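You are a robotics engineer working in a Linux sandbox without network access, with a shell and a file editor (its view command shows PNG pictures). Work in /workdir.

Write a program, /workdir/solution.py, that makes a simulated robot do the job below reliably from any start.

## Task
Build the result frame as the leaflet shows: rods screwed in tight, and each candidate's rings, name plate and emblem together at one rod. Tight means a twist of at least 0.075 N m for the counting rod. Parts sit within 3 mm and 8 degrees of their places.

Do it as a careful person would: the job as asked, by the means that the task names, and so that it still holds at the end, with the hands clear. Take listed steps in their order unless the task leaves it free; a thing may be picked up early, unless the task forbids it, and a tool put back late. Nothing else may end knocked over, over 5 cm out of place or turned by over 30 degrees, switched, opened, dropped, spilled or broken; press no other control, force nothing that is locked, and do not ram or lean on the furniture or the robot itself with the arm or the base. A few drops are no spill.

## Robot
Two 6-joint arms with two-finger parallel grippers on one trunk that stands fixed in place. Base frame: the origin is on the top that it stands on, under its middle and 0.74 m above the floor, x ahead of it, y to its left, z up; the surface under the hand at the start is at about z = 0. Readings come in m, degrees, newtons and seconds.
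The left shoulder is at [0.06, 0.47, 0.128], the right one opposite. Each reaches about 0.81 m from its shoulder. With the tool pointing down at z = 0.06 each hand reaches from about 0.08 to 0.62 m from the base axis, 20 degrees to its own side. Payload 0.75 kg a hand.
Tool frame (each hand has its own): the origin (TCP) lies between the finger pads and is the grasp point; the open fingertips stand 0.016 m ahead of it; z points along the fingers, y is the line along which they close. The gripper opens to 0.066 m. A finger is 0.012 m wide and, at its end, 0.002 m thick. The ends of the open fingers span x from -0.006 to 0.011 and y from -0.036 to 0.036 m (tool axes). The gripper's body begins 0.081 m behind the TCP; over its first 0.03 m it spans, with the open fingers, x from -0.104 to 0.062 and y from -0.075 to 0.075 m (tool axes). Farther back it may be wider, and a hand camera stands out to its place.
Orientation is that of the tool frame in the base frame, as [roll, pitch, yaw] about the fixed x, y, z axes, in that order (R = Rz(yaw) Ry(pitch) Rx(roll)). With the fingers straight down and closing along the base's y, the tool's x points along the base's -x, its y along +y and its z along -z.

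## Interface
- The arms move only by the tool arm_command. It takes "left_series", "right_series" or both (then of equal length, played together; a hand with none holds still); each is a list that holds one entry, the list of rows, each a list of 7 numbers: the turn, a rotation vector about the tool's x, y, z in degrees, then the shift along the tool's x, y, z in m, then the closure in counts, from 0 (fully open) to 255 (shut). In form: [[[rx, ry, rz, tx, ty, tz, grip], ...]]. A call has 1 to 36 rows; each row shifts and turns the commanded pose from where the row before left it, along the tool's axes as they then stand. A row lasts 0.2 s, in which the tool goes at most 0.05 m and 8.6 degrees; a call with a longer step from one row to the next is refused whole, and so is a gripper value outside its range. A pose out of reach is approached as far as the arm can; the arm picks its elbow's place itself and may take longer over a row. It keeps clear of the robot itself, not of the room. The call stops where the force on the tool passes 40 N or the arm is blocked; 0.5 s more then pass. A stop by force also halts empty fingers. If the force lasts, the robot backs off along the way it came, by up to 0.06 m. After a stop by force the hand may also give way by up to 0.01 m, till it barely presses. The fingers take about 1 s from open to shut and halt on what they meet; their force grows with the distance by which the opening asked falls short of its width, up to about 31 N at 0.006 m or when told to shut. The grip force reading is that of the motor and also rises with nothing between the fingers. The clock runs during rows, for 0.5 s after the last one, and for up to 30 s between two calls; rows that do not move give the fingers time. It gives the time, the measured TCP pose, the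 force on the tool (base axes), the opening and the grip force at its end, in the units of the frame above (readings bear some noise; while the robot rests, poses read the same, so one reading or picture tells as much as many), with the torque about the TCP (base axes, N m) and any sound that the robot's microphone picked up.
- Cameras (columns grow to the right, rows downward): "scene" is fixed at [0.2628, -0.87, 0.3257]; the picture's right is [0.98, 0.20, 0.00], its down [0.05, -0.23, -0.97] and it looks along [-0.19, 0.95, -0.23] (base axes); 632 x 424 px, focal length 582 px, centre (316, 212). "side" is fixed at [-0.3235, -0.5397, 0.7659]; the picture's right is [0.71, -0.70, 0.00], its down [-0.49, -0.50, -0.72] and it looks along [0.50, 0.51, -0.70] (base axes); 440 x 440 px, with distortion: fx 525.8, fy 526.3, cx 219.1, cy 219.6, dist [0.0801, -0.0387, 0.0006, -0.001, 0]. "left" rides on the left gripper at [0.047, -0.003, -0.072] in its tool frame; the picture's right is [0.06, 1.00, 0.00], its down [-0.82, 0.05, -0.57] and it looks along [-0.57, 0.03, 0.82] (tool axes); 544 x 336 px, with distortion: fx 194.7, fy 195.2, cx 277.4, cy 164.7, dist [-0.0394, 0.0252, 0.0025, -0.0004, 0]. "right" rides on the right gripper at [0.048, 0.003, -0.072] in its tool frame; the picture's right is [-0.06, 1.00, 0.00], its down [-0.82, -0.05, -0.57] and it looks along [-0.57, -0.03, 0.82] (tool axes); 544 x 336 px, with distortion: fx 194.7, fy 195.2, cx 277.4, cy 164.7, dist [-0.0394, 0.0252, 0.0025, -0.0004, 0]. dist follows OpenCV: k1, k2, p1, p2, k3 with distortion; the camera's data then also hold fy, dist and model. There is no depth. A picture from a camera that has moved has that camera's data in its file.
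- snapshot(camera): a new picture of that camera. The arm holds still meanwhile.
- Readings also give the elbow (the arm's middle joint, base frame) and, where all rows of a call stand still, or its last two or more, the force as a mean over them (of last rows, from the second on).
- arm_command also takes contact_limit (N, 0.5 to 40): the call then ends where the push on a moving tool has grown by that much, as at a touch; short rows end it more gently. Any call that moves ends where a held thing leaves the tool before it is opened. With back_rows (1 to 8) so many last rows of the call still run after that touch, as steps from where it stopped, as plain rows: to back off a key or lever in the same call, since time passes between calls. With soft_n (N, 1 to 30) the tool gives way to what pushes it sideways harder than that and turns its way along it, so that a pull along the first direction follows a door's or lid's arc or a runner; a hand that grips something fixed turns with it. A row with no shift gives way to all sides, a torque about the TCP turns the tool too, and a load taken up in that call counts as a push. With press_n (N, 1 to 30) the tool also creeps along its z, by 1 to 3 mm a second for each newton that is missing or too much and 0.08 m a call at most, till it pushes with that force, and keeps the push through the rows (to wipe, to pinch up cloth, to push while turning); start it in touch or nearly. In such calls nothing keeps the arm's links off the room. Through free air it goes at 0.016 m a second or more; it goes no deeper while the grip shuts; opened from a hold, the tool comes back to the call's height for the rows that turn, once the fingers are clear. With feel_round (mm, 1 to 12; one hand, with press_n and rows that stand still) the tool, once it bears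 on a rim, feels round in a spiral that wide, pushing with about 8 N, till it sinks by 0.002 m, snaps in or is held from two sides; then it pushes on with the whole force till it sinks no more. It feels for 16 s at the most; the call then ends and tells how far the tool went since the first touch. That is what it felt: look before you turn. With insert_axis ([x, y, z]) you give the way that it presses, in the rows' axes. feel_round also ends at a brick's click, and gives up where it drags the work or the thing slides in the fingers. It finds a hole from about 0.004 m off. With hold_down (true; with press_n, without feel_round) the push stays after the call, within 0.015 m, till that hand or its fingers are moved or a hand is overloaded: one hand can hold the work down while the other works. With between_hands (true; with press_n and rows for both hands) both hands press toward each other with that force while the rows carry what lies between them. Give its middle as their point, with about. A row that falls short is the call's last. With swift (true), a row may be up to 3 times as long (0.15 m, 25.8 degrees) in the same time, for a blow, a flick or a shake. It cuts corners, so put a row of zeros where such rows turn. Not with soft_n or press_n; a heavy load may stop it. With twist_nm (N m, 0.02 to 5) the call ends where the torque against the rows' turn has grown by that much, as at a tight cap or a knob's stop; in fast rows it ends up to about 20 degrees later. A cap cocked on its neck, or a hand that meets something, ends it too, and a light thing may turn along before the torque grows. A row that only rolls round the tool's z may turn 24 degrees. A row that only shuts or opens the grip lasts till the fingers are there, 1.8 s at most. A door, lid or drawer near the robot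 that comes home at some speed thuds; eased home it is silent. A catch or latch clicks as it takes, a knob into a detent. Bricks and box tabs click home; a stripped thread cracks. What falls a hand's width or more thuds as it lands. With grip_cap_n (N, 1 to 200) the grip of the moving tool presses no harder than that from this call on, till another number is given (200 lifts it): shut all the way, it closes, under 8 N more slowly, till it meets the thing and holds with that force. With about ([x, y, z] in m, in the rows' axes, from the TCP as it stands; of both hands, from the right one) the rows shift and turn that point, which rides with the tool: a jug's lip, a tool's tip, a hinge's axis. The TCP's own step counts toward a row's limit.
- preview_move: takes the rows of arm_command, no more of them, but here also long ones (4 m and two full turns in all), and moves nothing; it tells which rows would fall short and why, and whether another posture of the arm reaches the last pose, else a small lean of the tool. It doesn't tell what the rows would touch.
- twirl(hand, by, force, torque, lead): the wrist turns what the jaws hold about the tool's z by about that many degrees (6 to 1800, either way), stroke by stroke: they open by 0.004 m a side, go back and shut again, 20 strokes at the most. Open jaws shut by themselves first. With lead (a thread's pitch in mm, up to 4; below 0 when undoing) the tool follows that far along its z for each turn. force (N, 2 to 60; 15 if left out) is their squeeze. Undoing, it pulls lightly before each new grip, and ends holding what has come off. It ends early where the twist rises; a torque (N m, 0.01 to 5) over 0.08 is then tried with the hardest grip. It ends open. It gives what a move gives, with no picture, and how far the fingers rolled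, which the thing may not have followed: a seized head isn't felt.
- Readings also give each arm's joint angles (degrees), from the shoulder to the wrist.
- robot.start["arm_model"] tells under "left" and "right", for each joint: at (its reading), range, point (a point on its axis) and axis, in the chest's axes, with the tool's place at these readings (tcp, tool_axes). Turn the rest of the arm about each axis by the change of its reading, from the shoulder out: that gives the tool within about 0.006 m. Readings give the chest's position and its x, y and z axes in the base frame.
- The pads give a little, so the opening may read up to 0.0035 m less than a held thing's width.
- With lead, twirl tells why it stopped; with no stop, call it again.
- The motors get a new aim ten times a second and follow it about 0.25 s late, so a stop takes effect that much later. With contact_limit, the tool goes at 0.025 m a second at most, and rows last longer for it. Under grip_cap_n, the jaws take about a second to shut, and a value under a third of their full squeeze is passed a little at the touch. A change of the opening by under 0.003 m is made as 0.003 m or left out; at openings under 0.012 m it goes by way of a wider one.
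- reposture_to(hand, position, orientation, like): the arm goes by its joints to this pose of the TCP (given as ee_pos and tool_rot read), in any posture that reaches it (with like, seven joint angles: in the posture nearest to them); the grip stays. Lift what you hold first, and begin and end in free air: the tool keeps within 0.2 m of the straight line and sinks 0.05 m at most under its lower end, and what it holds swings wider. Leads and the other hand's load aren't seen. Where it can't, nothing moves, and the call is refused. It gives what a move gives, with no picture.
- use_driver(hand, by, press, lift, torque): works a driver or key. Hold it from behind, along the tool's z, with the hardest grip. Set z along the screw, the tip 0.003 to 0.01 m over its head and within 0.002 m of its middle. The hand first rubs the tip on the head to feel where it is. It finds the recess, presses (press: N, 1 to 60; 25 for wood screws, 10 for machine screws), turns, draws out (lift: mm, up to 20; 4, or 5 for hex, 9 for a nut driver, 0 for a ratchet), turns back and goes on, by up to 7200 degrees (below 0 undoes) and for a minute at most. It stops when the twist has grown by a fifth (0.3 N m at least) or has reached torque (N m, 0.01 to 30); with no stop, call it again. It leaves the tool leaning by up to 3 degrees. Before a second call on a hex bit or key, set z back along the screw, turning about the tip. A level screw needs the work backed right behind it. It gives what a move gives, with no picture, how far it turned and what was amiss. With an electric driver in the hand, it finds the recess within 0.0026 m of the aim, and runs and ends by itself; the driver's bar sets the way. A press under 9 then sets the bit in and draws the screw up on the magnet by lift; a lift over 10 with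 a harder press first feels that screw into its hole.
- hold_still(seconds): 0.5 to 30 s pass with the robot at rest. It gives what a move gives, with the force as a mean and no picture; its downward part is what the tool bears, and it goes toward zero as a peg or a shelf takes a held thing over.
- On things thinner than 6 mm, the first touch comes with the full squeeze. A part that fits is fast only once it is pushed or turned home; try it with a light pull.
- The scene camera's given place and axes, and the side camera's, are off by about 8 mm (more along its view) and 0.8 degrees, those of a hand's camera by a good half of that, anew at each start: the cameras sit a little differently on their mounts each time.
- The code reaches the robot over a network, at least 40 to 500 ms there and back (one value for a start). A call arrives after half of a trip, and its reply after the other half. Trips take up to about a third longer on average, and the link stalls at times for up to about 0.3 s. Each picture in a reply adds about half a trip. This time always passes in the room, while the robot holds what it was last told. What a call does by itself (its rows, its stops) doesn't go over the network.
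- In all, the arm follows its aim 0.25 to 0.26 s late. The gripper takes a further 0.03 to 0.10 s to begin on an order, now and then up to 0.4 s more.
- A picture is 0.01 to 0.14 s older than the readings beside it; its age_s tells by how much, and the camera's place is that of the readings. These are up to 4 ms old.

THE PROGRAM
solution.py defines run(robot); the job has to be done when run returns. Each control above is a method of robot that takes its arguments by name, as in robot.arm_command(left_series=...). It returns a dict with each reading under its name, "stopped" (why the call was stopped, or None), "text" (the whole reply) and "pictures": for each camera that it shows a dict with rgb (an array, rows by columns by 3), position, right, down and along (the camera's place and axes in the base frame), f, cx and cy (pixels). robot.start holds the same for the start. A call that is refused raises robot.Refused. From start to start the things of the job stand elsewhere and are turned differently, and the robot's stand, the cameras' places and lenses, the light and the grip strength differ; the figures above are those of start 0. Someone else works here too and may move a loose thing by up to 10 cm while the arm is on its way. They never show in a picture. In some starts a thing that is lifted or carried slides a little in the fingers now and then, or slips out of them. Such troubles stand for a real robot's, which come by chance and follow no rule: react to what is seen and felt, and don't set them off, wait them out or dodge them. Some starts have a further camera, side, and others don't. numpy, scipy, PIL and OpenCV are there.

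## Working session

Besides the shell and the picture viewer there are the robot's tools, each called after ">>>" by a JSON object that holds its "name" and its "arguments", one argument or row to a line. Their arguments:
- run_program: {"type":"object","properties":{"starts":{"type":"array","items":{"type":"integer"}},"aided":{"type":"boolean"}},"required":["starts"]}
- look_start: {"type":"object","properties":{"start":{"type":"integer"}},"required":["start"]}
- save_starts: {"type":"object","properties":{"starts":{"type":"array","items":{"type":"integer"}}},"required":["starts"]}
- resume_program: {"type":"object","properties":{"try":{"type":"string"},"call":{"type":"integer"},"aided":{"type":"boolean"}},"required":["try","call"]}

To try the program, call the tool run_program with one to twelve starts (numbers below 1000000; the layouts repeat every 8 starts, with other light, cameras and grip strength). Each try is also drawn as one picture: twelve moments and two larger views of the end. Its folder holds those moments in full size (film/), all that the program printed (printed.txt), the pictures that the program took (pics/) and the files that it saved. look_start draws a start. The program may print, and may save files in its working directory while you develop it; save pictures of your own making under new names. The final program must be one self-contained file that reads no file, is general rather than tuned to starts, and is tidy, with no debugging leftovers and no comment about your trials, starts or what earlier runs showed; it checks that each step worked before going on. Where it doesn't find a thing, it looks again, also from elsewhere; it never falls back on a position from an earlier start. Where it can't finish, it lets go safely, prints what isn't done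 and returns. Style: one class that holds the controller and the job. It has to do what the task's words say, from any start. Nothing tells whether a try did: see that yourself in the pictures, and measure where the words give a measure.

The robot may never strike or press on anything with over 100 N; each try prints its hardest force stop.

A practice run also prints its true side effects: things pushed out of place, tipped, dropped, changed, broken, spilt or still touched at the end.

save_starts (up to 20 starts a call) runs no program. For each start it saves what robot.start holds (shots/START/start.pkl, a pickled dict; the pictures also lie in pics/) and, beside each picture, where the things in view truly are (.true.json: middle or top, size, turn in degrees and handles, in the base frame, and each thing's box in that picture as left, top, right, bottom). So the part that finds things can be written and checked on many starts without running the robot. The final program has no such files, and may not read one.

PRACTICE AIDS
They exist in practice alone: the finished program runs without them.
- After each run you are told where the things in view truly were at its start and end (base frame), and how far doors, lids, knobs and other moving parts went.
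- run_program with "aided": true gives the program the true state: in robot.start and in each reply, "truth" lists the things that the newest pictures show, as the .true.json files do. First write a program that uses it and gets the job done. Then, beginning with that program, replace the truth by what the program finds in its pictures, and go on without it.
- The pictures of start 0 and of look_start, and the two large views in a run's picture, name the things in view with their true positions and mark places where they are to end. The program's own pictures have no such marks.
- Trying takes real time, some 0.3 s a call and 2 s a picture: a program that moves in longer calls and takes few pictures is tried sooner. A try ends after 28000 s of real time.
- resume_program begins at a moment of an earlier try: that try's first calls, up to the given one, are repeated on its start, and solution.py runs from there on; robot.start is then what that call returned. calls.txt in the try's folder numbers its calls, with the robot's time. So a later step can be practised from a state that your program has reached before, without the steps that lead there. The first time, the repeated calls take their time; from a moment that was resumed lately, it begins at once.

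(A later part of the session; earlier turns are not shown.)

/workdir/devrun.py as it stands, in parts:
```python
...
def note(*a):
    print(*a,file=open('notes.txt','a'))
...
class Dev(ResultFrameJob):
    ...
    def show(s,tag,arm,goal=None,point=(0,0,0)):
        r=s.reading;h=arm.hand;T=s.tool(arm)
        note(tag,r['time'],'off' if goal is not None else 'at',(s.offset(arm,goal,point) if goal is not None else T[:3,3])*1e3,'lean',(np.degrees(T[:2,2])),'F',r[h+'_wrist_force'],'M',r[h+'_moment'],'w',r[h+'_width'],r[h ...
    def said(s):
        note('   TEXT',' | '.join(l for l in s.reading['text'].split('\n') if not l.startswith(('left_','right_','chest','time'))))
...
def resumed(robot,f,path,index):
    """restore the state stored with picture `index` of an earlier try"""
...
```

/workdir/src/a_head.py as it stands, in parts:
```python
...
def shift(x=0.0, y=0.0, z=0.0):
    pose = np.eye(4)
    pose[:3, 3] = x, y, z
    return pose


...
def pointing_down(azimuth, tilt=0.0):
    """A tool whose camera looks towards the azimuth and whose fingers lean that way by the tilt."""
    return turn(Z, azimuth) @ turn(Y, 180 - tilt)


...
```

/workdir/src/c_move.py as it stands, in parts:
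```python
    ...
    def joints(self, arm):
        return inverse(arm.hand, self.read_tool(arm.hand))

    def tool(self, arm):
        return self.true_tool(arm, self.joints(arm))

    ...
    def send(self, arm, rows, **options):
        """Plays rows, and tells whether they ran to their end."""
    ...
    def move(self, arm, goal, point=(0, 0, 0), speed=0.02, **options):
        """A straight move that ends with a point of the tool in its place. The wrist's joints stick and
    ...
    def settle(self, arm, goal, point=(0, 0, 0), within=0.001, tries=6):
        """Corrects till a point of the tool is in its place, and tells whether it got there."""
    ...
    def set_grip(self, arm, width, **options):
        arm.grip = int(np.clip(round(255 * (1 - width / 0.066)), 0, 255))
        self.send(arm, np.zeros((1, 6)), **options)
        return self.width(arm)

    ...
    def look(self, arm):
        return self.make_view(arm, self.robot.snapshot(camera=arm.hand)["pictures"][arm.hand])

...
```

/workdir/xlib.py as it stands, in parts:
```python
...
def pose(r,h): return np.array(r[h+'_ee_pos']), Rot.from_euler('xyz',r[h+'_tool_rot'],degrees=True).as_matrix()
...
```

```bash
cd /workdir && cat src/b_see.py
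```

```text
# ---------------------------------------------------------------- the job

CANDIDATES = (("yellow", 5, "star"), ("green", 3, "tree"), ("blue", 2, "book"))
BUILDERS = {"base": base_solids, "rack": rack_solids, "bar": bar_solids, "rod": rod_solids, "ring": ring_solids,
            "plate": plate_solids, "star": star_solids, "tree": tree_solids, "book": book_solids}
TABLE = (-0.08, 0.46), (-0.62, 0.62)
# Spreads of a part's pose in its own frame (metres, radians): on the table, and free in space.
RESTING = np.array([0.02, 0.02, 1e-6, 1e-5, 1e-5, 0.3])
FLOATING = np.array([0.02, 0.02, 0.01, 0.06, 0.06, 0.2])
# Spreads of an arm's errors: its stand (a twist), its joints (radians), its camera (a twist).
ARM_SPREAD = np.r_[[0.004] * 3, [0.007] * 3, 0.01, 0.02, 0.02, 0.06, 0.06, 0.06, [0.005] * 3, [0.005] * 3]


class ResultFrameJob:
    def __init__(self, robot):
        self.robot = robot
        self.reading = robot.start
        self.arms = {hand: self.make_arm(hand) for hand in HANDS}
        self.room = room_solids()
        self.body_points, self.finger_points = surface_points(body_solids()), surface_points(finger_solids(0), 0.006)
        self.base, self.rack, self.bar = (self.make_part(kind, "wood") for kind in ("base", "rack", "bar"))
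        self.rods = [self.make_part("rod", "steel") for _ in CANDIDATES]
        self.rings = [[self.make_part("ring", colour) for _ in range(votes)] for colour, votes, _ in CANDIDATES]
        self.plates = [self.make_part("plate", colour) for colour, _, _ in CANDIDATES]
        self.emblems = [self.make_part(figure, colour) for colour, _, figure in CANDIDATES]
        self.parts = [self.base, self.rack, self.bar, *self.rods, *self.plates, *self.emblems, *sum(self.rings, [])]

    def make_arm(self, hand):
        picture = self.reading["pictures"][hand]
        tool = self.read_tool(hand)
        return SimpleNamespace(
            hand=hand, lens=make_lens(picture), mount=inv(tool) @ camera_pose(picture), errors=np.zeros(18),
            command=inverse(hand, tool), slack=np.zeros(6), grip=0, load=None)

    @staticmethod
    def make_part(kind, colour):
        """A part's pose is None till it is found, and is given in the tool's frame while it is held."""
        name = f"{colour} {kind}" if colour in CLASSES[1:] else kind
        solids = BUILDERS[kind](colour)
        return SimpleNamespace(kind=kind, colour=colour, name=name, solids=solids, points=surface_points(solids),
                               pose=None, holder=None, done=False)

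    def read_tool(self, hand):
        tool = shift(*self.reading[hand + "_ee_pos"])
        tool[:3, :3] = Rotation.from_euler("xyz", self.reading[hand + "_tool_rot"], degrees=True).as_matrix()
        return tool

    # ------------------------------------------------------------ seeing

    @staticmethod
    def true_tool(arm, joints, errors=None):
        errors = arm.errors if errors is None else errors
        stand = shift(*shoulder_of(arm.hand))
        return stand @ from_twist(errors[:6]) @ inv(stand) @ forward(arm.hand, joints + np.degrees(errors[6:12]))

    def camera_of(self, view, errors=None):
        errors = view.arm.errors if errors is None else errors
        return self.true_tool(view.arm, view.joints, errors) @ view.arm.mount @ from_twist(errors[12:])

    def pose_in(self, view, part):
        """Where a part is at the moment of a picture."""
        if part.holder is None:
            return part.pose
        return self.true_tool(part.holder, view.joints if part.holder is view.arm else self.joints(part.holder)) @ part.pose

    def make_view(self, arm, picture):
        joints = inverse(arm.hand, camera_pose(picture) @ inv(arm.mount))
        view = SimpleNamespace(arm=arm, joints=joints, rgb=picture["rgb"], classes=None,
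                               fingers=finger_solids(self.reading[arm.hand + "_width"], 1.2))
        if arm.lens.white is not None:
            view.classes = classify(view.rgb, arm.lens.white)
        return view

    def bodies_in(self, view, without=None):
        known = [(self.pose_in(view, part), part.solids) for part in self.parts
                 if part.pose is not None and part is not without]
        return known + [(self.true_tool(view.arm, view.joints), view.fingers)]

    def match(self, view, part, reach):
        """Finds the part's edges in a picture within so many pixels of where they should be."""
        lens, camera, pose = view.arm.lens, self.camera_of(view), self.pose_in(view, part)
        to_camera = inv(camera) @ pose
        points, tangent, outward, colour = edge_points(part.solids, inv(to_camera)[:3, 3], 4 / lens.focal[0])
        pixels = project(lens, apply(to_camera, points))
        distance = norm(apply(to_camera, points), axis=1)
        shown = np.flatnonzero((pixels > 3).all(1) & (pixels < lens.size - 4).all(1) & (distance < 0.5))
        beside = points[shown] + outward[shown] * distance[shown, None] * 0.002
        first, behind = cast(camera[:3, 3], apply(pose, beside), self.bodies_in(view))
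        outer = (behind != colour[shown]) & (colour[shown] != COLOURS.index("dark"))
        keep = (first > distance[shown] - 0.0015) & (outer | (reach <= 3))
        shown, outer = shown[keep], outer[keep]
        if not len(shown):
            return None
        points, pixels, colour = points[shown], pixels[shown], colour[shown]
        along = unit(project(lens, apply(to_camera, points + 1e-4 * tangent[shown])) - pixels)
        normal = along[:, ::-1] * [1, -1]
        out = project(lens, apply(to_camera, points + 1e-4 * outward[shown])) - pixels
        normal *= np.sign((normal * out).sum(1))[:, None]

        steps = np.arange(-reach - 2, reach + 2.1, 0.5)
        line = pixels[:, None] + steps[:, None] * normal[:, None]
        image = view.rgb.astype(np.float32)
        profile = sum(sample(image, line + k * along[:, None]) for k in (-1, 0, 1)) / 3
        suits = membership(sample(view.classes, line), colour)
        is_hole = colour == COLOURS.index("hole")
        suits[is_hole] = -profile[is_hole].mean(2) / 30
        strength = norm(profile[:, 2:] - profile[:, :-2], axis=2)
        before, peak, after = strength[:, 2:-4], strength[:, 3:-3], strength[:, 4:-2]
        contrasting = outer & (colour != COLOURS.index("steel"))
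        sense = np.where(contrasting[:, None], ramp(suits[:, :-8] - suits[:, 8:], 0.05, 0.4), 0.6)
        inside = ((line > 0) & (line < lens.size - 1)).all(2)
        score = (((peak >= before) & (peak > after) & inside[:, :-8] & inside[:, 8:]) * ramp(peak, 2, 14) * sense)
        best = (score * np.exp(-(steps[4:-4] / reach) ** 2)).argmax(1)[:, None]
        before, peak, after, weight = (np.take_along_axis(v, best, 1)[:, 0] for v in (before, peak, after, score))
        offset = steps[4:-4][best[:, 0]] + 0.25 * np.clip((before - after) / (before - 2 * peak + after - 1e-6), -1, 1)
        return SimpleNamespace(view=view, part=part, points=points, normal=normal, weight=weight, outer=outer,
                               found=pixels + offset[:, None] * normal, miss=offset)

    def matches(self, views, parts, reach):
        return [m for m in (self.match(view, part, reach) for view in views for part in parts) if m is not None]

    def adjust(self, matches, parts, priors, spread, scale, arms=()):
        """One robust Gauss-Newton step on the parts' poses and the errors of the arms."""
        column = {id(item): 6 * i for i, item in enumerate(parts)}
        column.update({id(arm): 6 * len(parts) + 18 * i for i, arm in enumerate(arms)})
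        weights = np.concatenate([spread] * len(parts) + [ARM_SPREAD] * len(arms)) ** -2.0
        state = np.concatenate([to_twist(inv(prior) @ part.pose) for part, prior in zip(parts, priors)]
                               + [arm.errors for arm in arms])
        hessian, gradient, sways = np.diag(weights), weights * state, {}
        for m in matches:
            view, lens, camera = m.view, m.view.arm.lens, self.camera_of(m.view)
            to_camera = inv(camera) @ self.pose_in(view, m.part)
            seen = apply(to_camera, m.points)
            pixels = project(lens, seen)
            m.miss = ((pixels - m.found) * m.normal).sum(1)
            slope = np.stack([((project(lens, seen + 1e-6 * e) - pixels) * m.normal).sum(1) for e in (X, Y, Z)], 1) / 1e-6
            local = slope @ to_camera[:3, :3]
            jacobian = np.c_[local, np.cross(m.points, local)]
            columns = column[id(m.part)] + np.arange(6)
            if id(view.arm) in column:
                if id(view) not in sways:
                    sways[id(view)] = np.array([to_twist(inv(camera) @ self.camera_of(view, view.arm.errors + 1e-6 * e))
                                                for e in np.eye(18)]).T / 1e-6
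                jacobian = np.c_[jacobian, -np.c_[slope, np.cross(seen, slope)] @ sways[id(view)]]
                columns = np.r_[columns, column[id(view.arm)] + np.arange(18)]
            weighted = jacobian.T * (m.weight / (1 + (m.miss / scale) ** 2))
            hessian[np.ix_(columns, columns)] += weighted @ jacobian
            gradient[columns] += weighted @ m.miss
        step = -np.linalg.solve(hessian, gradient)
        for part in parts:
            part.pose = part.pose @ from_twist(step[column[id(part)]:][:6])
        for arm in arms:
            arm.errors = arm.errors + step[column[id(arm)]:][:18]

    def fit(self, views, parts, spread=RESTING, reaches=(8, 4, 2), arms=()):
        """Fits the parts to the pictures and returns the last matches."""
        priors = [part.pose for part in parts]
        for reach in reaches:
            matches = self.matches(views, parts, reach)
            for scale in (reach / 2, reach / 3, reach / 4):
                self.adjust(matches, parts, priors, spread, scale, arms)
        return matches

    @staticmethod
    def support(matches):
        """The share of the outline that was found in its place; little if little of it shows."""
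        found = sum((m.outer & (m.weight > 0.15) & (abs(m.miss) < 1.2)).sum() for m in matches)
        return found / (sum(m.outer.sum() for m in matches) + 3)

    def evidence(self, view, part):
        """Per pixel: 1 where the part's colour shows unexplained, -1 where it does not, 0 if unknown."""
        lens, camera = view.arm.lens, self.camera_of(view)
        first, _ = cast(camera[:3, 3], apply(camera, lens.rays.reshape(-1, 3)), self.bodies_in(view, part))
        free = cv2.resize(np.isinf(first).reshape(lens.rays.shape[:2]).astype(np.uint8), tuple(lens.size))
        colours = view.classes.astype(np.float32) / 255
        own = colours[..., CLASSES.index(part.colour)] + (colours[..., 1] if part is self.base else 0)
        known = cv2.erode(free, np.ones((5, 5))) * np.maximum(ramp(view.rgb.max(2), 35, 60), own)
        return np.dstack([(2 * np.minimum(own, 1) - 1) * known, known]).astype(np.float32)

    def guesses(self, views, part, count):
        """The upright poses on the table at which the part's colour and section agree best with the pictures."""
        solids = [s for s in part.solids if COLOURS[s.colour] == part.colour]
        corners = np.concatenate([s.points for s in solids])
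        low, high, size = corners[:, 2].min(), corners[:, 2].max(), norm(corners[:, :2], axis=1).max()
        step = 0.005 if size > 0.05 else 0.003
        grid = np.stack(np.meshgrid(*(np.arange(a, b, step) for a, b in TABLE), indexing="ij"), -1)
        heights = np.linspace(low, high, 9)[[1, 4, 7]]
        layers = np.zeros((3, *grid.shape), np.float32)
        for view in views:
            evidence, to_camera = self.evidence(view, part), inv(self.camera_of(view))
            for layer, z in zip(layers, heights):
                seen = apply(to_camera, np.dstack([grid, np.full(grid.shape[:2], z)]))
                layer += sample(evidence, project(view.arm.lens, seen)) * ramp(norm(seen, axis=2), 0.6, 0.3)[..., None]
        layers = layers[..., 0] / (layers[..., 1] + 0.3)
        span = np.arange(-round(size / step) - 3, round(size / step) + 4) * step
        patch = np.stack(np.meshgrid(span, span, indexing="ij"), -1)
        yaws = [0] if part.kind == "ring" else np.arange(-90, 90, 4 if size > 0.05 else 12)
        scores = np.zeros((len(yaws), *grid.shape[:2]), np.float32)
        for score, yaw in zip(scores, yaws):
            for k, (layer, z) in enumerate(zip(layers, heights)):
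                depth = depth_in(solids, apply(turn(Z, -yaw), np.dstack([patch, np.full(patch.shape[:2], z)])))
                inside, rim = depth < step / 4, (depth > step) & (depth < 3 * step)
                kernel = inside / inside.sum() / 3 - (k == 1) * rim / rim.sum() / 3
                score += cv2.filter2D(layer, -1, kernel.astype(np.float32), borderType=cv2.BORDER_CONSTANT)
        best, poses = scores.max(0), []
        while len(poses) < count and best.max() > 0.25:
            i, j = np.unravel_index(best.argmax(), best.shape)
            poses.append(shift(*grid[i, j]) @ turn(Z, yaws[scores[:, i, j].argmax()]))
            best[norm(grid - grid[i, j], axis=2) < 0.025] = 0
        return poses

    def find(self, views, part, count=3):
        """Searches the whole table for a part. Its pose is None afterwards if it does not show."""
        best, best_support = None, 0.55
        for guess in self.guesses(views, part, count):
            part.pose = guess
            support = self.support(self.fit(views, [part]))
            if support > best_support + 0.05:
                best, best_support = part.pose, support
        part.pose = best
        return best is not None

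    def calibrate(self, views):
        """Finds the base in each picture by itself, then the arms' errors that make the pictures agree."""
        arms = list(self.arms.values())
        for arm in arms:
            arm.lens.white = white_of([view.rgb for view in views if view.arm is arm])
        matches, poses = [], []
        for view in views:
            view.classes = classify(view.rgb, view.arm.lens.white)
            for guess in self.guesses([view], self.base, 1):
                self.base.pose = guess
                found = self.fit([view], [self.base], FLOATING, (14, 10, 6, 4, 3, 2))
                if self.support(found) > 0.5:
                    matches += found
                    poses.append([*guess[:2, 3], yaw_of(guess)])
        if any(sum(m.view.arm is arm for m in matches) < 2 for arm in arms):
            return False
        x, y, yaw = np.median(poses, axis=0)
        self.base.pose = prior = shift(x, y) @ turn(Z, yaw)
        for scale in np.geomspace(40, 0.7, 12):
            self.adjust(matches, [self.base], [prior], RESTING, scale, arms)
        return self.support(self.fit(views, [self.base], RESTING, (4, 3, 2), arms)) > 0.55
```

```bash
cd /workdir && cat src/c_move.py src/d_job.py devrun.py mk.sh dv.py tools.py
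```

```text
    # ------------------------------------------------------------ moving

    def joints(self, arm):
        return inverse(arm.hand, self.read_tool(arm.hand))

    def tool(self, arm):
        return self.true_tool(arm, self.joints(arm))

    def width(self, arm):
        return self.reading[arm.hand + "_width"]

    @staticmethod
    def solve(arm, tool):
        """The joint readings at which the tool truly has this pose; None if the arm cannot take it."""
        stand = shift(*shoulder_of(arm.hand))
        joints = inverse(arm.hand, stand @ inv(from_twist(arm.errors[:6])) @ inv(stand) @ tool)
        if joints is None:
            return None
        joints = joints - np.degrees(arm.errors[6:12])
        return joints if ((JOINT_LOW <= joints) & (joints <= JOINT_HIGH)).all() else None

    def send(self, arm, rows, **options):
        """Plays rows, and tells whether they ran to their end."""
        for start in range(0, len(rows), 36):
            part = [[*map(float, row), arm.grip] for row in rows[start:start + 36]]
            self.reading = self.robot.arm_command(**{arm.hand + "_series": [part]}, **options)
            if self.reading["stopped"]:
                self.forget_command(arm)
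                return False
        return True

    def forget_command(self, arm):
        arm.command, arm.slack = self.joints(arm), np.zeros(6)

    def play(self, arm, path, speed=0.035, **options):
        """Moves through a list of joint angles. Each joint's aim leads it by what its friction takes."""
        last, aims = self.joints(arm), [arm.command]
        for joints in path:
            reach = norm(apply(forward(arm.hand, joints), [0, 0, -WRIST_TO_TCP])[:2] - shoulder_of(arm.hand)[:2])
            lead = np.sign(joints - last) * np.array([0.2, 0.1 + 1.1 * reach, 0.35, 0.1, 0.1, 0.2])
            lead = np.where(abs(joints - last) > 0.02, lead, arm.slack)
            aims.append(aims[-1] + joints - last + lead - arm.slack)
            last, arm.slack = joints, lead
        aims = np.array(aims)
        fine = np.concatenate([np.linspace(a, b, int(abs(b - a).max() / 3) + 1, endpoint=False)
                               for a, b in zip(aims, aims[1:])] + [aims[-1:]])
        steps = self.rows_between(arm, fine)
        length = np.r_[0, np.cumsum(np.maximum(norm(steps[:, 3:], axis=1) / speed, norm(steps[:, :3], axis=1) / 6.5))]
        phase = np.linspace(0, 1, int(length[-1] * 1.25) + 2)
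        along = (phase - 0.2 * np.sin(2 * np.pi * phase) / (2 * np.pi)) * length[-1]
        arm.command = aims[-1]
        return self.send(arm, self.rows_between(arm, np.array([np.interp(along, length, q) for q in fine.T]).T), **options)

    @staticmethod
    def rows_between(arm, path):
        poses = [forward(arm.hand, joints) for joints in path]
        steps = np.array([to_twist(inv(a) @ b) for a, b in zip(poses, poses[1:])])
        return np.c_[np.degrees(steps[:, 3:]), steps[:, :3]]

    def straight(self, arm, start, goal):
        """Joint angles along the straight way between two poses, as far as it is within reach."""
        twist = to_twist(inv(start) @ goal)
        path = []
        for part in np.linspace(0, 1, int(norm(twist[:3]) / 0.012 + norm(twist[3:]) / 0.15) + 2)[1:]:
            joints = self.solve(arm, start @ from_twist(twist * part))
            if joints is None:
                break
            path.append(joints)
        return path

    def move(self, arm, goal, point=(0, 0, 0), speed=0.02, **options):
        """A straight move that ends with a point of the tool in its place. The wrist's joints stick and
        slip, so small corrections are left to the first three joints."""
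        path, now = self.straight(arm, self.tool(arm), goal), self.joints(arm)
        if not path:
            return False
        still = (abs(path[-1] - now) < 0.6) & (np.arange(6) >= 3)
        for i, joints in enumerate(path):
            wanted, joints = apply(self.true_tool(arm, joints), point), np.where(still, now, joints)
            at = apply(self.true_tool(arm, joints), point)
            slope = np.array([apply(self.true_tool(arm, joints + 0.01 * e), point) - at for e in np.eye(6)[:3]]).T / 0.01
            path[i] = joints + np.r_[np.linalg.solve(slope, wanted - at), 0, 0, 0]
        return self.play(arm, path, speed, **options)

    def offset(self, arm, goal, point=(0, 0, 0)):
        return apply(self.tool(arm), point) - apply(goal, point)

    def settle(self, arm, goal, point=(0, 0, 0), within=0.001, tries=6):
        """Corrects till a point of the tool is in its place, and tells whether it got there."""
        for attempt in range(tries + 1):
            off, angle = self.offset(arm, goal, point), np.degrees(norm(to_twist(inv(goal) @ self.tool(arm))[3:]))
            if norm(off[:2]) < within and abs(off[2]) < max(within, 0.001) and angle < 1.2:
                return True
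            if attempt == tries or not self.move(arm, goal, point):
                return False

    def set_grip(self, arm, width, **options):
        arm.grip = int(np.clip(round(255 * (1 - width / 0.066)), 0, 255))
        self.send(arm, np.zeros((1, 6)), **options)
        return self.width(arm)

    def hand_points(self, width, load=None):
        """Points on the gripper at this opening, and on what it holds, in the tool's frame."""
        fingers = self.finger_points + np.sign(self.finger_points[:, 1:2] + 1e-9) * Y * width / 2
        tips = self.finger_points[:, 1] == 0
        points = [self.body_points, fingers, fingers[tips] * [1, -1, 1]]
        return np.concatenate(points + ([apply(load.pose, load.points)] if load else []))

    def clearance(self, points, without=(), limit=0.03):
        """How far these points are from the table, the room and the parts that are not held."""
        least = min(limit, points[:, 2].min())
        bodies = [(part.pose, part.solids) for part in self.parts
                  if part.pose is not None and part.holder is None and not any(part is other for other in without)]
        low, high = points.min(0), points.max(0)
        for pose, solids in bodies + [(np.eye(4), self.room)]:
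            for s in solids:
                centre = apply(pose, s.centre)
                if norm(centre - np.clip(centre, low, high)) < s.radius + least:
                    near = points[((points - centre) ** 2).sum(1) < (s.radius + least) ** 2]
                    if len(near):
                        least = min(least, depth_in([s], apply(inv(pose), near)).min())
        return least

    def climb(self, arm, pose, height):
        """Joint angles from a pose up to a height. Where the arm is too short, the tool leans outwards."""
        outwards = np.cross(unit((pose[:3, 3] - shoulder_of(arm.hand)) * [1, 1, 0]), Z)
        path, lean = [], 0
        for z in np.linspace(pose[2, 3], max(height, pose[2, 3]), int(max(height - pose[2, 3], 0) / 0.02) + 2):
            while True:
                joints = self.solve(arm, shift(*pose[:2, 3], z) @ turn(outwards, lean) @ shift(*-pose[:3, 3]) @ pose)
                if joints is not None and (joints[2] > 30 or z - pose[2, 3] < 0.03):
                    break
                lean += 4
                if lean > 40:
                    return None
            path.append(joints)
        return path

    def travel(self, arm, goal):
        """Up, across and down to a pose, as low as leaves the hand and its load well clear of everything."""
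        start, points = self.tool(arm), self.hand_points(self.width(arm), arm.load)
        hub = self.solve(arm, shift(0.25, 0.24 * SIDE[arm.hand], 0.28) @ pointing_down(0))
        best, best_room = None, 0.0
        lowest = min(start[2, 3], goal[2, 3])
        for height, detour in [(h, d) for d in (False, True) for h in np.arange(lowest, 0.34, 0.025)]:
            up, down = self.climb(arm, start, height), self.climb(arm, goal, height)
            if up is None or down is None:
                continue
            stops = [up[-1], np.r_[hub[:5], (up[-1][5] + down[-1][5]) / 2], down[-1]] if detour else [up[-1], down[-1]]
            across = [q for a, b in zip(stops, stops[1:])
                      for q in np.linspace(a, b, int((abs(b - a) / [3, 3, 3, 6, 6, 10]).max()) + 2)]
            room = 0.02
            for joints in across:
                room = min(room, self.clearance(apply(self.true_tool(arm, joints), points), limit=0.02))
                if room <= best_room:
                    break
            else:
                best, best_room = up[1:] + across[1:] + down[-2::-1], room
                if room >= 0.02:
                    break
        return best is not None and self.play(arm, best)

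    def look(self, arm):
        return self.make_view(arm, self.robot.snapshot(camera=arm.hand)["pictures"][arm.hand])

    def park(self, arm):
        return self.travel(arm, shift(0.28, 0.42 * SIDE[arm.hand], 0.26) @ pointing_down(0))

    def survey(self, arm, stations):
        """Pictures from stations given for the right hand as x, y, z, azimuth and tilt."""
        views, s = [], -SIDE[arm.hand]
        for x, y, z, azimuth, tilt in stations:
            if self.travel(arm, shift(x, s * y, z) @ pointing_down(s * azimuth, tilt)):
                views.append(self.look(arm))
        return views

    # ------------------------------------------------------------ the steps

    def take_stock(self):
        stations = [(.25, -.22, .25, 0, 4), (.20, -.20, .25, 0, -12), (.15, -.22, .25, 0, -28), (.18, -.14, .25, 90, -15),
                    (.20, -.04, .20, 170, -8), (.19, 0, .18, 90, 20), (.17, -.03, .18, 20, -5)]
        views = []
        self.park(self.arms["right"])
        for arm in self.arms.values():
            views += self.survey(arm, stations)
            if arm.hand == "left":
                self.park(arm)
        if not self.calibrate(views):
            return False
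        loose = [part for part in self.parts if part.pose is None and part.kind != "rod"]
        for part in loose:
            self.find(views, part)
        self.fit(views, [part for part in self.parts if part.pose is not None], RESTING, (3, 2), list(self.arms.values()))
        for k, rod in enumerate(self.rods):
            rod.pose = self.rack.pose @ shift(0, (1 - k) * RACK_PITCH * MM, (122 - ROD_LENGTH) * MM)
        return True

# ======== dev harness
import pickle,time,traceback
np.set_printoptions(precision=2,suppress=True,linewidth=200)
LOG=[];TRACE=[];T0=time.process_time()
def note(*a):
    print(*a,file=open('notes.txt','a'))
def state(J):
    return dict(parts=[(p.pose,p.holder and p.holder.hand,p.done) for p in J.parts],arms={h:(a.errors,a.lens.white) for h,a in J.arms.items()})
class Dev(ResultFrameJob):
    tag=''
    def make_view(s,arm,pic):
        LOG.append(dict(tag=s.tag,cam=arm.hand,pic={**pic,'rgb':cv2.imencode('.png',pic['rgb'])[1]},r={k:v for k,v in s.reading.items() if k not in('pictures','text')},state=state(s)))
        return super().make_view(arm,pic)
    def play(s,arm,path,*a,**k):
        q0,c0,s0=s.joints(arm),arm.command,arm.slack;r=super().play(arm,path,*a,**k)
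        TRACE.append((arm.hand,q0,c0,s0,path[-1],arm.command,arm.slack,s.joints(arm),r,len(path)));return r
    def extra(s,cam):
        p=s.robot.snapshot(camera=cam)['pictures'][cam];cv2.imwrite(f'x{len(LOG):03d}_{s.tag}_{cam}.png',p['rgb'][:,:,::-1])
    def show(s,tag,arm,goal=None,point=(0,0,0)):
        r=s.reading;h=arm.hand;T=s.tool(arm)
        note(tag,r['time'],'off' if goal is not None else 'at',(s.offset(arm,goal,point) if goal is not None else T[:3,3])*1e3,'lean',(np.degrees(T[:2,2])),'F',r[h+'_wrist_force'],'M',r[h+'_moment'],'w',r[h+'_width'],r[h+'_grasp_force'],r['stopped'] or '')
    def said(s):
        note('   TEXT',' | '.join(l for l in s.reading['text'].split('\n') if not l.startswith(('left_','right_','chest','time'))))
def devwrap(robot,f):
    J=Dev(robot)
    try: f(J)
    except Exception: note(traceback.format_exc());print(traceback.format_exc()[-600:])
    note('cpu',round(time.process_time()-T0,1),'sim',J.reading['time'])
    pickle.dump(dict(log=LOG,trace=TRACE,start=robot.start,end=state(J)),open('log.pkl','wb'))
def resumed(robot,f,path,index):
    """restore the state stored with picture `index` of an earlier try"""
    D=pickle.load(open('/workdir/runs/'+path+'/log.pkl','rb'));now=robot.start
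    class P:
        start=D['start']
        def __getattr__(s,k): return getattr(robot,k)
    def g(J):
        st=D['log'][index]['state'] if index is not None else D['end']
        for h,(e,w) in st['arms'].items(): J.arms[h].errors,J.arms[h].lens.white=e,w
        for p,(pose,h,done) in zip(J.parts,st['parts']):
            p.pose,p.holder,p.done=pose,h and J.arms[h],done
            if h: J.arms[h].load=p
        J.reading=robot.hold_still(seconds=.5)
        for h,a in J.arms.items():
            J.forget_command(a);a.grip=255 if J.reading[h+'_grasp_force']>10 else int(np.clip(round(255*(1-J.width(a)/.066)),0,255))
        f(J)
    devwrap(P(),g)
#!/bin/sh
cd /workdir && cat src/[a-d]_*.py devrun.py $1 > solution.py && python -c "import ast;ast.parse(open('solution.py').read())"
"""dev helpers: load the program from its pieces, replay logs, draw overlays"""
import types,time,sys,glob,os
os.environ['OMP_NUM_THREADS']='1'
from tools import *
np.set_printoptions(precision=3,suppress=True,linewidth=170)
exec(''.join(open(f).read() for f in sorted(glob.glob('/workdir/src/[a-d]_*.py'))))
def job_from(D,idx=None):
    J=ResultFrameJob(SimpleNamespace(start=D['start']));V=[]
    for l in (D['log'] if idx is None else [D['log'][i] for i in idx]):
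        J.reading=l['r'];V.append(J.make_view(J.arms[l['cam']],l['pic']))
    return J,V
def overlay(J,v,k=2,parts=None,reach=2):
    im=cv2.resize(v.rgb,None,fx=k,fy=k,interpolation=cv2.INTER_CUBIC)
    for p in parts or J.parts:
        if p.pose is None: continue
        m=J.match(v,p,reach)
        if m is None: continue
        px=m.found-m.miss[:,None]*m.normal
        for (u,w),ok,o in zip(px,(m.weight>.15)&(abs(m.miss)<1.2),m.outer):
            cv2.circle(im,(int((u+.5)*k*16-8),int((w+.5)*k*16-8)),14,((0,255,255) if o else (255,255,255)) if ok else (255,0,0),-1,cv2.LINE_AA,4)
    return im
def truth(s):
    out={}
    for f in glob.glob(f'/workdir/shots/{s%8}/pics/*.true.json'):
        for t in json.load(open(f))['things']: out[(t['name'],tuple(t['centre']))]=t
    return list(out.values())
def replay(run,s):
    """returns J, log; view(J,l) restores the state of that moment and gives the view"""
    D=pickle.load(open(f'/workdir/runs/{run:03d}_start{s}/log.pkl','rb'));J=ResultFrameJob(SimpleNamespace(start=D['start']));J.D=D
    for l in D['log']: l['pic']['rgb']=cv2.imdecode(l['pic']['rgb'],1)
    return J,D['log']
def restore(J,st):
    for h,(e,w) in st['arms'].items(): J.arms[h].errors,J.arms[h].lens.white,J.arms[h].load=e,w,None
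    for p,(pose,h,done) in zip(J.parts,st['parts']):
        p.pose,p.holder,p.done=pose,h and J.arms[h],done
        if h: J.arms[h].load=p
def view(J,l):
    restore(J,l['state']);J.reading=l['r'];return J.make_view(J.arms[l['cam']],l['pic'])
import pickle,cv2,numpy as np,json
def load(s): return pickle.load(open(f'/workdir/shots/{s}/start.pkl','rb'))
def save(name,rgb,k=1):
    im=cv2.resize(rgb,None,fx=k,fy=k,interpolation=cv2.INTER_CUBIC) if k!=1 else rgb
    cv2.imwrite('/workdir/tmp/'+name+'.png',im[:,:,::-1])
def loadlog(run,name='log.pkl'):
    import glob
    return pickle.load(open(glob.glob(f'/workdir/runs/{run:03d}_*/{name}')[0],'rb'))
def sheet(name,ims,cols=3,k=1,labels=None):
    ims=[cv2.resize(i,None,fx=k,fy=k,interpolation=cv2.INTER_CUBIC if k>1 else cv2.INTER_AREA) if k!=1 else i.copy() for i in ims]
    H=max(i.shape[0] for i in ims);W=max(i.shape[1] for i in ims)
    ims=[np.pad(i,((0,H-i.shape[0]),(0,W-i.shape[1]),(0,0))) for i in ims]
    if labels is not None:
        for i,l in zip(ims,labels): cv2.putText(i,str(l),(3,H-6),0,0.55,(255,255,0),1,cv2.LINE_AA)
    while len(ims)%cols: ims.append(np.zeros_like(ims[0]))
    save(name,np.vstack([np.hstack(ims[i:i+cols]) for i in range(0,len(ims),cols)]))
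```

```bash
cd /workdir && cat x1.py x2.py x3.py t1.py t5.py rodpic.py; ls runs; cat runs/010*/notes.txt
```

```text
def exp(J):
    J.take_stock();note('missing',[p.name for p in J.parts if p.pose is None],J.reading['time'])
    a=J.arms['right'];L=J.arms['left'];rod=J.rods[0]
    G=shift(0,0,(ROD_LENGTH-45)*MM)@pointing_down(90)
    pick=rod.pose@G;up=shift(0,0,.085)@pick
    J.set_grip(a,.034);note(J.travel(a,up));J.show('up',a,up)
    v=J.look(a);p0=J.rack.pose;M=J.fit([v],[J.rack]);note('rack',to_twist(inv(p0)@J.rack.pose)*1e3,J.support(M))
    for i in range(4): J.move(a,up);J.show('settle',a,up)
    J.move(a,pick);J.show('down',a,pick)
    for i in range(4): J.move(a,pick);J.show('settle',a,pick)
    J.look(a);J.set_grip(a,0);J.show('shut',a,pick);J.look(a)
    rod.pose,rod.holder,a.load=inv(J.tool(a))@rod.pose,a,rod
    up=shift(0,0,.06)@pick;J.move(a,up);J.show('lift',a,up);J.look(a)
    hole=J.base.pose@shift(.02,0,.03);hov=hole@shift(0,0,.04)@inv(rod.pose)
    note(J.travel(a,hov));J.show('hover',a,hov);J.look(a)
    side=shift(*apply(hole,[0,.12,.11]))@pointing_down(-90,45)
    note(J.travel(L,side));J.look(L);J.extra('scene')
    side=shift(*apply(hole,[-.01,.10,.06]))@pointing_down(-80,65)
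    note(J.move(L,side));J.look(L)
    tip=rod.pose[:3,3]
    for i in range(6): J.move(a,hov,tip);J.show('settle',a,hov,tip)
    J.look(L)
def run(robot): devwrap(robot,exp)
def exp(J):
    J.take_stock();note('missing',[p.name for p in J.parts if p.pose is None],J.reading['time'])
    a=J.arms['right'];L=J.arms['left'];rod=J.rods[0]
    G=shift(0,0,(ROD_LENGTH-45)*MM)@pointing_down(90)
    pick=rod.pose@G;up=shift(0,0,.085)@pick
    J.set_grip(a,.034);J.travel(a,up);J.settle(a,up)
    J.move(a,pick);J.settle(a,pick,within=.0007);J.show('at',a,pick);J.set_grip(a,0);J.show('shut',a,pick)
    rod.pose,rod.holder,a.load=inv(G),a,rod
    up=shift(0,0,.05)@pick;J.move(a,up);J.show('lift',a,up);J.look(a)
    hole=J.base.pose@shift(.02,0,.03);seat=hole@inv(rod.pose);tip=apply(rod.pose,[0,0,-.012])
    at=lambda h:shift(0,0,h)@seat
    J.travel(a,at(.035));J.look(a)
    side=shift(*apply(hole,[0,.15,.07]))@pointing_down(-85,55)
    note(J.travel(L,side))
    J.move(a,at(.015),tip);note(J.settle(a,at(.015),tip,.0006));J.show('hover',a,seat,tip);J.look(L)
    for h in(.008,.004,0):
        J.move(a,at(h),tip,speed=.004);J.show(f'to {h}',a,seat,tip);J.said()
    J.look(L)
    J.set_grip(a,.024);J.show('open',a,seat,tip);J.look(L)
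    J.reading=J.robot.hold_still(seconds=2);J.look(L);J.look(a)
    for i in range(4):
        J.reading=J.robot.twirl(hand='right',by=900,force=15,torque=.1,lead=1);J.show('twirl',a,seat,tip);J.said();J.look(L)
        if J.reading['stopped']: break
    note(J.reading.keys())
    J.forget_command(a);J.set_grip(a,.03);J.move(a,shift(0,0,.09)@J.tool(a));J.look(a);J.look(L)
def run(robot): devwrap(robot,exp)
def exp(J):
    a=J.arms['right'];L=J.arms['left'];rod=J.rods[0]
    hole=J.base.pose@shift(.02,0,.03);rod.holder=a.load=None;rod.pose=hole@shift(0,0,.004)
    def roll(d,n,tag):
        o=[]
        for i in range(n):
            k=int(abs(d)/20)+1;J.send(a,[[0,0,d/k,0,0,0]]*k+[[0]*6]*2);a.command=a.command+np.eye(6)[5]*d;r=J.reading
            o.append(f"{(a.command-J.joints(a))[5]:.2f}/{r['right_moment'][2]:.2f}/{(J.tool(a)[2,3]-.03)*1e3:.1f}")
        note(tag,' '.join(o),r['right_wrist_force'],r['right_width'])
    seat=hole@shift(0,0,.085)@pointing_down(90)
    J.set_grip(a,.026);J.move(a,seat);J.settle(a,seat,within=.0006);J.show('centred',a,seat);note(J.joints(a))
    roll(-30,5,'free back')
    for k in range(4):
        J.set_grip(a,0);roll(30,9,'shut');J.set_grip(a,.022);J.look(L);roll(-90,3,'free back')
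    roll(30,5,'free fwd');J.look(a)
    J.set_grip(a,0);T=J.tool(a)
    for i in range(3): J.move(a,shift(0,0,.003)@J.tool(a));J.show('pull',a,T)
    J.look(L)
def run(robot): resumed(robot,exp,'008_start3',20)
from dv import *
import xlib
for h in HANDS:
    q=np.array([50,20,60,30,80,-100.]);print(abs(forward(h,q)-xlib.fk(h,q)).max(),inverse(h,forward(h,q)))
print(abs(pointing_down(30,10)[:3,:3]-xlib.tool(30,10)).max())
for s in map(int,sys.argv[1:]):
    D=pickle.load(open(f'runs/006_start{s}/log.pkl','rb'));t=time.time();J,V=job_from(D);ok=J.calibrate(V);t1=time.time()-t
    tr=truth(s);b=[t for t in tr if t['name']=='frame base'][0]
    print(s,ok,round(t1,1),'base err',(J.base.pose[:2,3]-b['centre'][:2])*1e3,round(yaw_of(J.base.pose)-90-b['yaw'],1),np.array([J.support(J.matches([v],[J.base],2)) for v in V]).round(2))
    for a in J.arms.values(): e=a.errors;print('  ',(e[:3]*1e3).round(1),np.degrees(e[3:12]).round(1),(e[12:15]*1e3).round(1),np.degrees(e[15:]).round(2))
sheet('a',[overlay(J,v,1) for v in V],3)
from dv import *
for s in map(int,sys.argv[1:]):
    D=pickle.load(open(f'runs/006_start{s}/log.pkl','rb'));t=time.time();J,V=job_from(D);ok=J.calibrate(V);t1=time.time()-t
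    order=[J.rack,J.bar,*J.plates,*J.emblems,*sum(J.rings,[])];o=[]
    for p in order:
        f=J.find(V,p);o.append(f'{p.colour[0]}{p.kind}:'+(f'{J.support(J.matches(V,[p],2)):.2f}' if f else 'NO'))
    t2=time.time()-t
    J.fit(V,[p for p in J.parts if p.pose is not None],RESTING,(3,2),list(J.arms.values()))
    print(s,np.round([t1,t2,time.time()-t],1),' '.join(o))
    E=[]
    for t in truth(s):
        p=min([p for p in J.parts if p.pose is not None],key=lambda p:norm(p.pose[:2,3]-t['centre'][:2]));E.append([*p.pose[:2,3],*t['centre'][:2]])
    E=np.array(E);a,b=E[:,:2]-E[:,:2].mean(0),E[:,2:]-E[:,2:].mean(0);u,_,vt=np.linalg.svd(a.T@b);r=a@u@vt-b
    print('   n',len(E),'max resid',(norm(r,axis=1).max()*1e3).round(1),'scale',((a@u@vt*b).sum()/(b*b).sum()).round(4),[(p.kind,p.pose[:2,3].round(3),round(yaw_of(p.pose))) for p in(J.rack,J.bar,J.emblems[2]) if p.pose is not None])
from dv import *
def strip(J,v,k=0):
    hole=J.base.pose@shift(.02,k*.085,.03);c=J.camera_of(v);d=apply(inv(hole),c[:3,3]);T=inv(c)@hole@turn(Z,np.degrees(np.arctan2(d[1],d[0]))-90)
    xs,zs=np.meshgrid(np.arange(-12,12,.1),np.r_[np.arange(120,98,-.1),np.arange(16,-6,-.1)]);P=np.dstack([xs,0*xs,zs])*MM
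    im=cv2.remap(v.rgb,project(v.arm.lens,apply(T,P)).astype('f4'),None,cv2.INTER_CUBIC);im=(255*(im/255.)**.7).astype('u1')
    for y,z in enumerate(zs[:,0]):
        if abs(z/2-round(z/2))<.01: cv2.line(im,(0,y),(30 if round(z)%10==0 else 12,y),(0,255,255),1)
    for x in(-6,0,6): cv2.line(im,(int((x+12)/.1),0),(int((x+12)/.1),20),(0,255,255),1);cv2.line(im,(int((x+12)/.1),420),(int((x+12)/.1),440),(0,255,255),1)
    return im
if __name__=='__main__':
    J,L=replay(9,3);ims=[];im2=[]
    for l in L:
        v=view(J,l)
        if l['cam']=='left':
            J.fit([v],[J.base],np.array([.002,.002,.001,.003,.003,.01]),(3,2));ims.append(strip(J,v))
        else: im2.append(cv2.resize(overlay(J,v,2)[140:660,420:700],(240,440)))
    sheet('a',ims+im2,5)
002_start1
003_start0
004_start0
005_start0
005_start1
006_start0
006_start1
006_start10
006_start11
006_start2
006_start3
006_start4
006_start5
006_start6
006_start7
006_start8
006_start9
007_start0
007_start3
008_start0
008_start3
009_start3
010_start3
centred 112.7 off [0.31 0.39 0.49] lean [-0.35  0.15] F [-3.8, -11.0, -2.3] M [-0.12, -0.07, 0.04] w 0.0267 0.1 
[ 78.16  33.97  61.23  -0.72  84.17 -22.87]
free back -0.62/-0.10/85.5 -0.40/-0.09/85.5 -0.41/-0.06/85.6 -0.55/-0.11/85.5 -0.66/-0.11/85.5 [0.8, 3.8, 1.4] 0.0267
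shut 0.21/0.08/85.6 0.48/0.15/85.3 0.28/0.15/85.2 0.33/0.13/85.1 0.28/0.12/84.9 0.26/0.12/84.9 0.37/0.08/84.9 0.03/0.08/84.9 -0.01/0.07/84.6 [-0.6, 1.4, 0.5] 0.01
free back -0.25/-0.13/84.6 -0.56/-0.08/85.2 -0.38/-0.09/85.2 [-2.8, -7.3, -0.5] 0.022
shut 0.37/0.09/85.0 0.29/0.12/85.0 0.07/0.11/85.0 0.07/0.08/84.8 0.00/0.11/84.8 0.16/0.09/84.5 -0.05/0.10/84.4 -0.07/0.09/84.5 0.22/0.09/84.4 [-0.5, -5.7, -0.1] 0.0104
free back -0.73/-0.10/84.9 -0.72/-0.06/84.8 -0.72/-0.11/84.8 [-0.8, -3.2, -0.4] 0.0224
shut 0.16/0.10/84.7 0.00/0.05/84.5 -0.11/0.12/84.5 0.25/0.13/84.4 0.41/0.15/84.6 -0.03/0.15/84.4 -0.01/0.09/84.1 0.27/0.12/84.0 0.05/0.09/84.1 [0.4, 1.1, 0.0] 0.0107
free back -0.50/-0.11/84.2 -0.23/-0.06/84.2 -0.48/-0.09/84.3 [-0.7, -3.2, -1.3] 0.0216
shut -0.00/0.09/84.3 -0.00/0.11/84.3 0.03/0.04/84.0 0.19/0.11/83.9 0.27/0.09/84.2 0.38/0.17/84.1 0.28/0.08/83.8 0.27/0.08/83.7 0.19/0.09/83.5 [-2.3, -10.3, 0.3] 0.0107
free back -0.57/-0.07/83.6 -0.35/-0.04/83.6 -0.56/-0.07/83.0 [0.4, 8.7, 1.9] 0.0216
free fwd 0.36/0.10/82.6 0.02/0.12/81.5 -0.07/0.11/81.5 -0.07/0.08/81.6 0.04/0.09/82.1 [-1.3, -4.5, -2.7] 0.0216
pull 215.5 off [-0.  -0.1 -0. ] lean [-0.33  0.05] F [1.1, 9.2, -4.4] M [0.23, -0.02, 0.06] w 0.0105 32.8 
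pull 216.3 off [ 0.   -0.1  -0.01] lean [-0.23  0.07] F [2.4, 13.5, -6.2] M [0.01, -0.16, -0.05] w 0.0105 32.8 
pull 217.2 off [-0.   -0.2   0.09] lean [-0.23  0.07] F [2.9, 11.5, -9.4] M [0.07, 0.05, -0.02] w 0.0105 32.8 
cpu 0.5 sim 217.2
```

View /workdir/start0/pics/000_side.png

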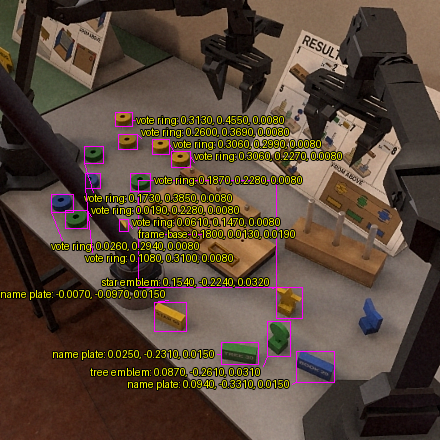

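View /workdir/start0/pics/000_scene.png

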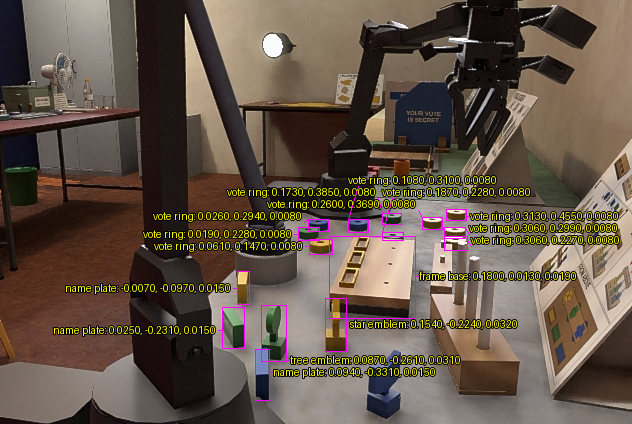

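```bash
cd /workdir && tail -3 runs/010_start3/calls.txt && cat > x4.py <<'EOF'
def exp(J):
    a=J.arms['right'];L=J.arms['left'];rod=J.rods[0]
    hole=J.base.pose@shift(.02,0,.03);rod.holder=a.load=None
    def roll(d,n,tag,stop=None):
        o=[];hit=False
        for i in range(n):
            k=int(abs(d)/20)+1;J.send(a,[[0,0,d/k,0,0,0]]*k+[[0]*6]*2);a.command=a.command+np.eye(6)[5]*d;r=J.reading
            o.append(f"{(a.command-J.joints(a))[5]:.2f}/{r['right_moment'][2]:.2f}/{(J.tool(a)[2,3]-.03)*1e3:.1f}"+(' '+r['stopped'] if r['stopped'] else '')+(' '+str(r.get('sound')) if r.get('sound') else ''))
            if stop and r['right_moment'][2]>stop: hit=True;break
        note(tag,' '.join(o),r['right_wrist_force'],r['right_width'],J.joints(a)[5]);J.said();return hit
    seat=hole@shift(0,0,.083)@pointing_down(90)
    J.set_grip(a,.026);J.move(a,seat);J.settle(a,seat,within=.0006);J.show('centred',a,seat);note(J.joints(a))
    roll(-60,2,'free back')
    for k in range(4):
        J.set_grip(a,0);q=J.joints(a)[5];hit=roll(15,18,'shut',.3)
        if hit: break
        J.set_grip(a,.022);J.look(L);roll(-90,3,'free back')
    J.look(L);J.look(a)
    roll(2,5,'more',.6);J.look(L);J.look(a)
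    J.set_grip(a,.022);J.show('open',a,seat);J.look(L);J.look(a)
def run(robot): resumed(robot,exp,'010_start3',None)
EOF
./mk.sh x4.py; wc -l runs/010_start3/calls.txt
```

```text
141 216.3 s arm_command
142 217.2 s arm_command
143 217.3 s snapshot
143 runs/010_start3/calls.txt
```

>>> {"name": "resume_program", "arguments": {
  "try": "runs/010_start3",
  "call": 143
}}

```text
start 3: the program ran to its end; ended at 359 s after 116 calls; force stops 0; side effects: none; picture: runs/011_start3/film.png
truly, at the start (base frame, m): frame base middle [0.151, 0.031, 0.019], turned -83.0 degrees; vote ring middle [0.273, 0.214, 0.008], turned -107.0 degrees; vote ring middle [0.303, 0.297, 0.008], turned -77.0 degrees; vote ring middle [0.319, 0.367, 0.008], turned -86.0 degrees; vote ring middle [0.259, 0.473, 0.008], turned -100.0 degrees; vote ring middle [0.176, 0.217, 0.008], turned -80.0 degrees; name plate middle [0.04, -0.189, 0.015], turned -126.0 degrees; star emblem middle [0.106, -0.205, 0.032], turned -103.0 degrees; vote ring middle [0.225, 0.295, 0.008], turned -118.0 degrees; vote ring middle [0.217, 0.386, 0.008], turned -78.0 degrees; vote ring middle [0.03, 0.092, 0.008], turned -55.0 degrees; name plate middle [0.051, -0.282, 0.015], turned -53.0 degrees; tree emblem middle [0.16, -0.25, 0.031], turned -121.0 degrees; vote ring middle [-0.005, 0.171, 0.008], turned -87.0 degrees; vote ring middle [-0.001, 0.28, 0.008], turned -113.0 degrees; name plate middle [-0.011, -0.261, 0.015], turned -86.0 degrees
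truly, at the end (base frame, m): frame base middle [0.153, 0.028, 0.019], turned -84.0 degrees; vote ring middle [0.273, 0.214, 0.008], turned -107.0 degrees; vote ring middle [0.303, 0.297, 0.008], turned -77.0 degrees; vote ring middle [0.319, 0.367, 0.008], turned -86.0 degrees; vote ring middle [0.259, 0.473, 0.008], turned -100.0 degrees; vote ring middle [0.176, 0.217, 0.008], turned -80.0 degrees; name plate middle [0.04, -0.189, 0.015], turned -126.0 degrees; star emblem middle [0.106, -0.205, 0.032], turned -103.0 degrees; vote ring middle [0.225, 0.295, 0.008], turned -118.0 degrees; vote ring middle [0.217, 0.386, 0.008], turned -78.0 degrees; vote ring middle [0.03, 0.092, 0.008], turned -55.0 degrees; name plate middle [0.051, -0.282, 0.015], turned -53.0 degrees; tree emblem middle [0.16, -0.25, 0.031], turned -121.0 degrees; vote ring middle [-0.005, 0.171, 0.008], turned -87.0 degrees; vote ring middle [-0.001, 0.28, 0.008], turned -113.0 degrees; name plate middle [-0.011, -0.261, 0.015], turned -86.0 degrees
```

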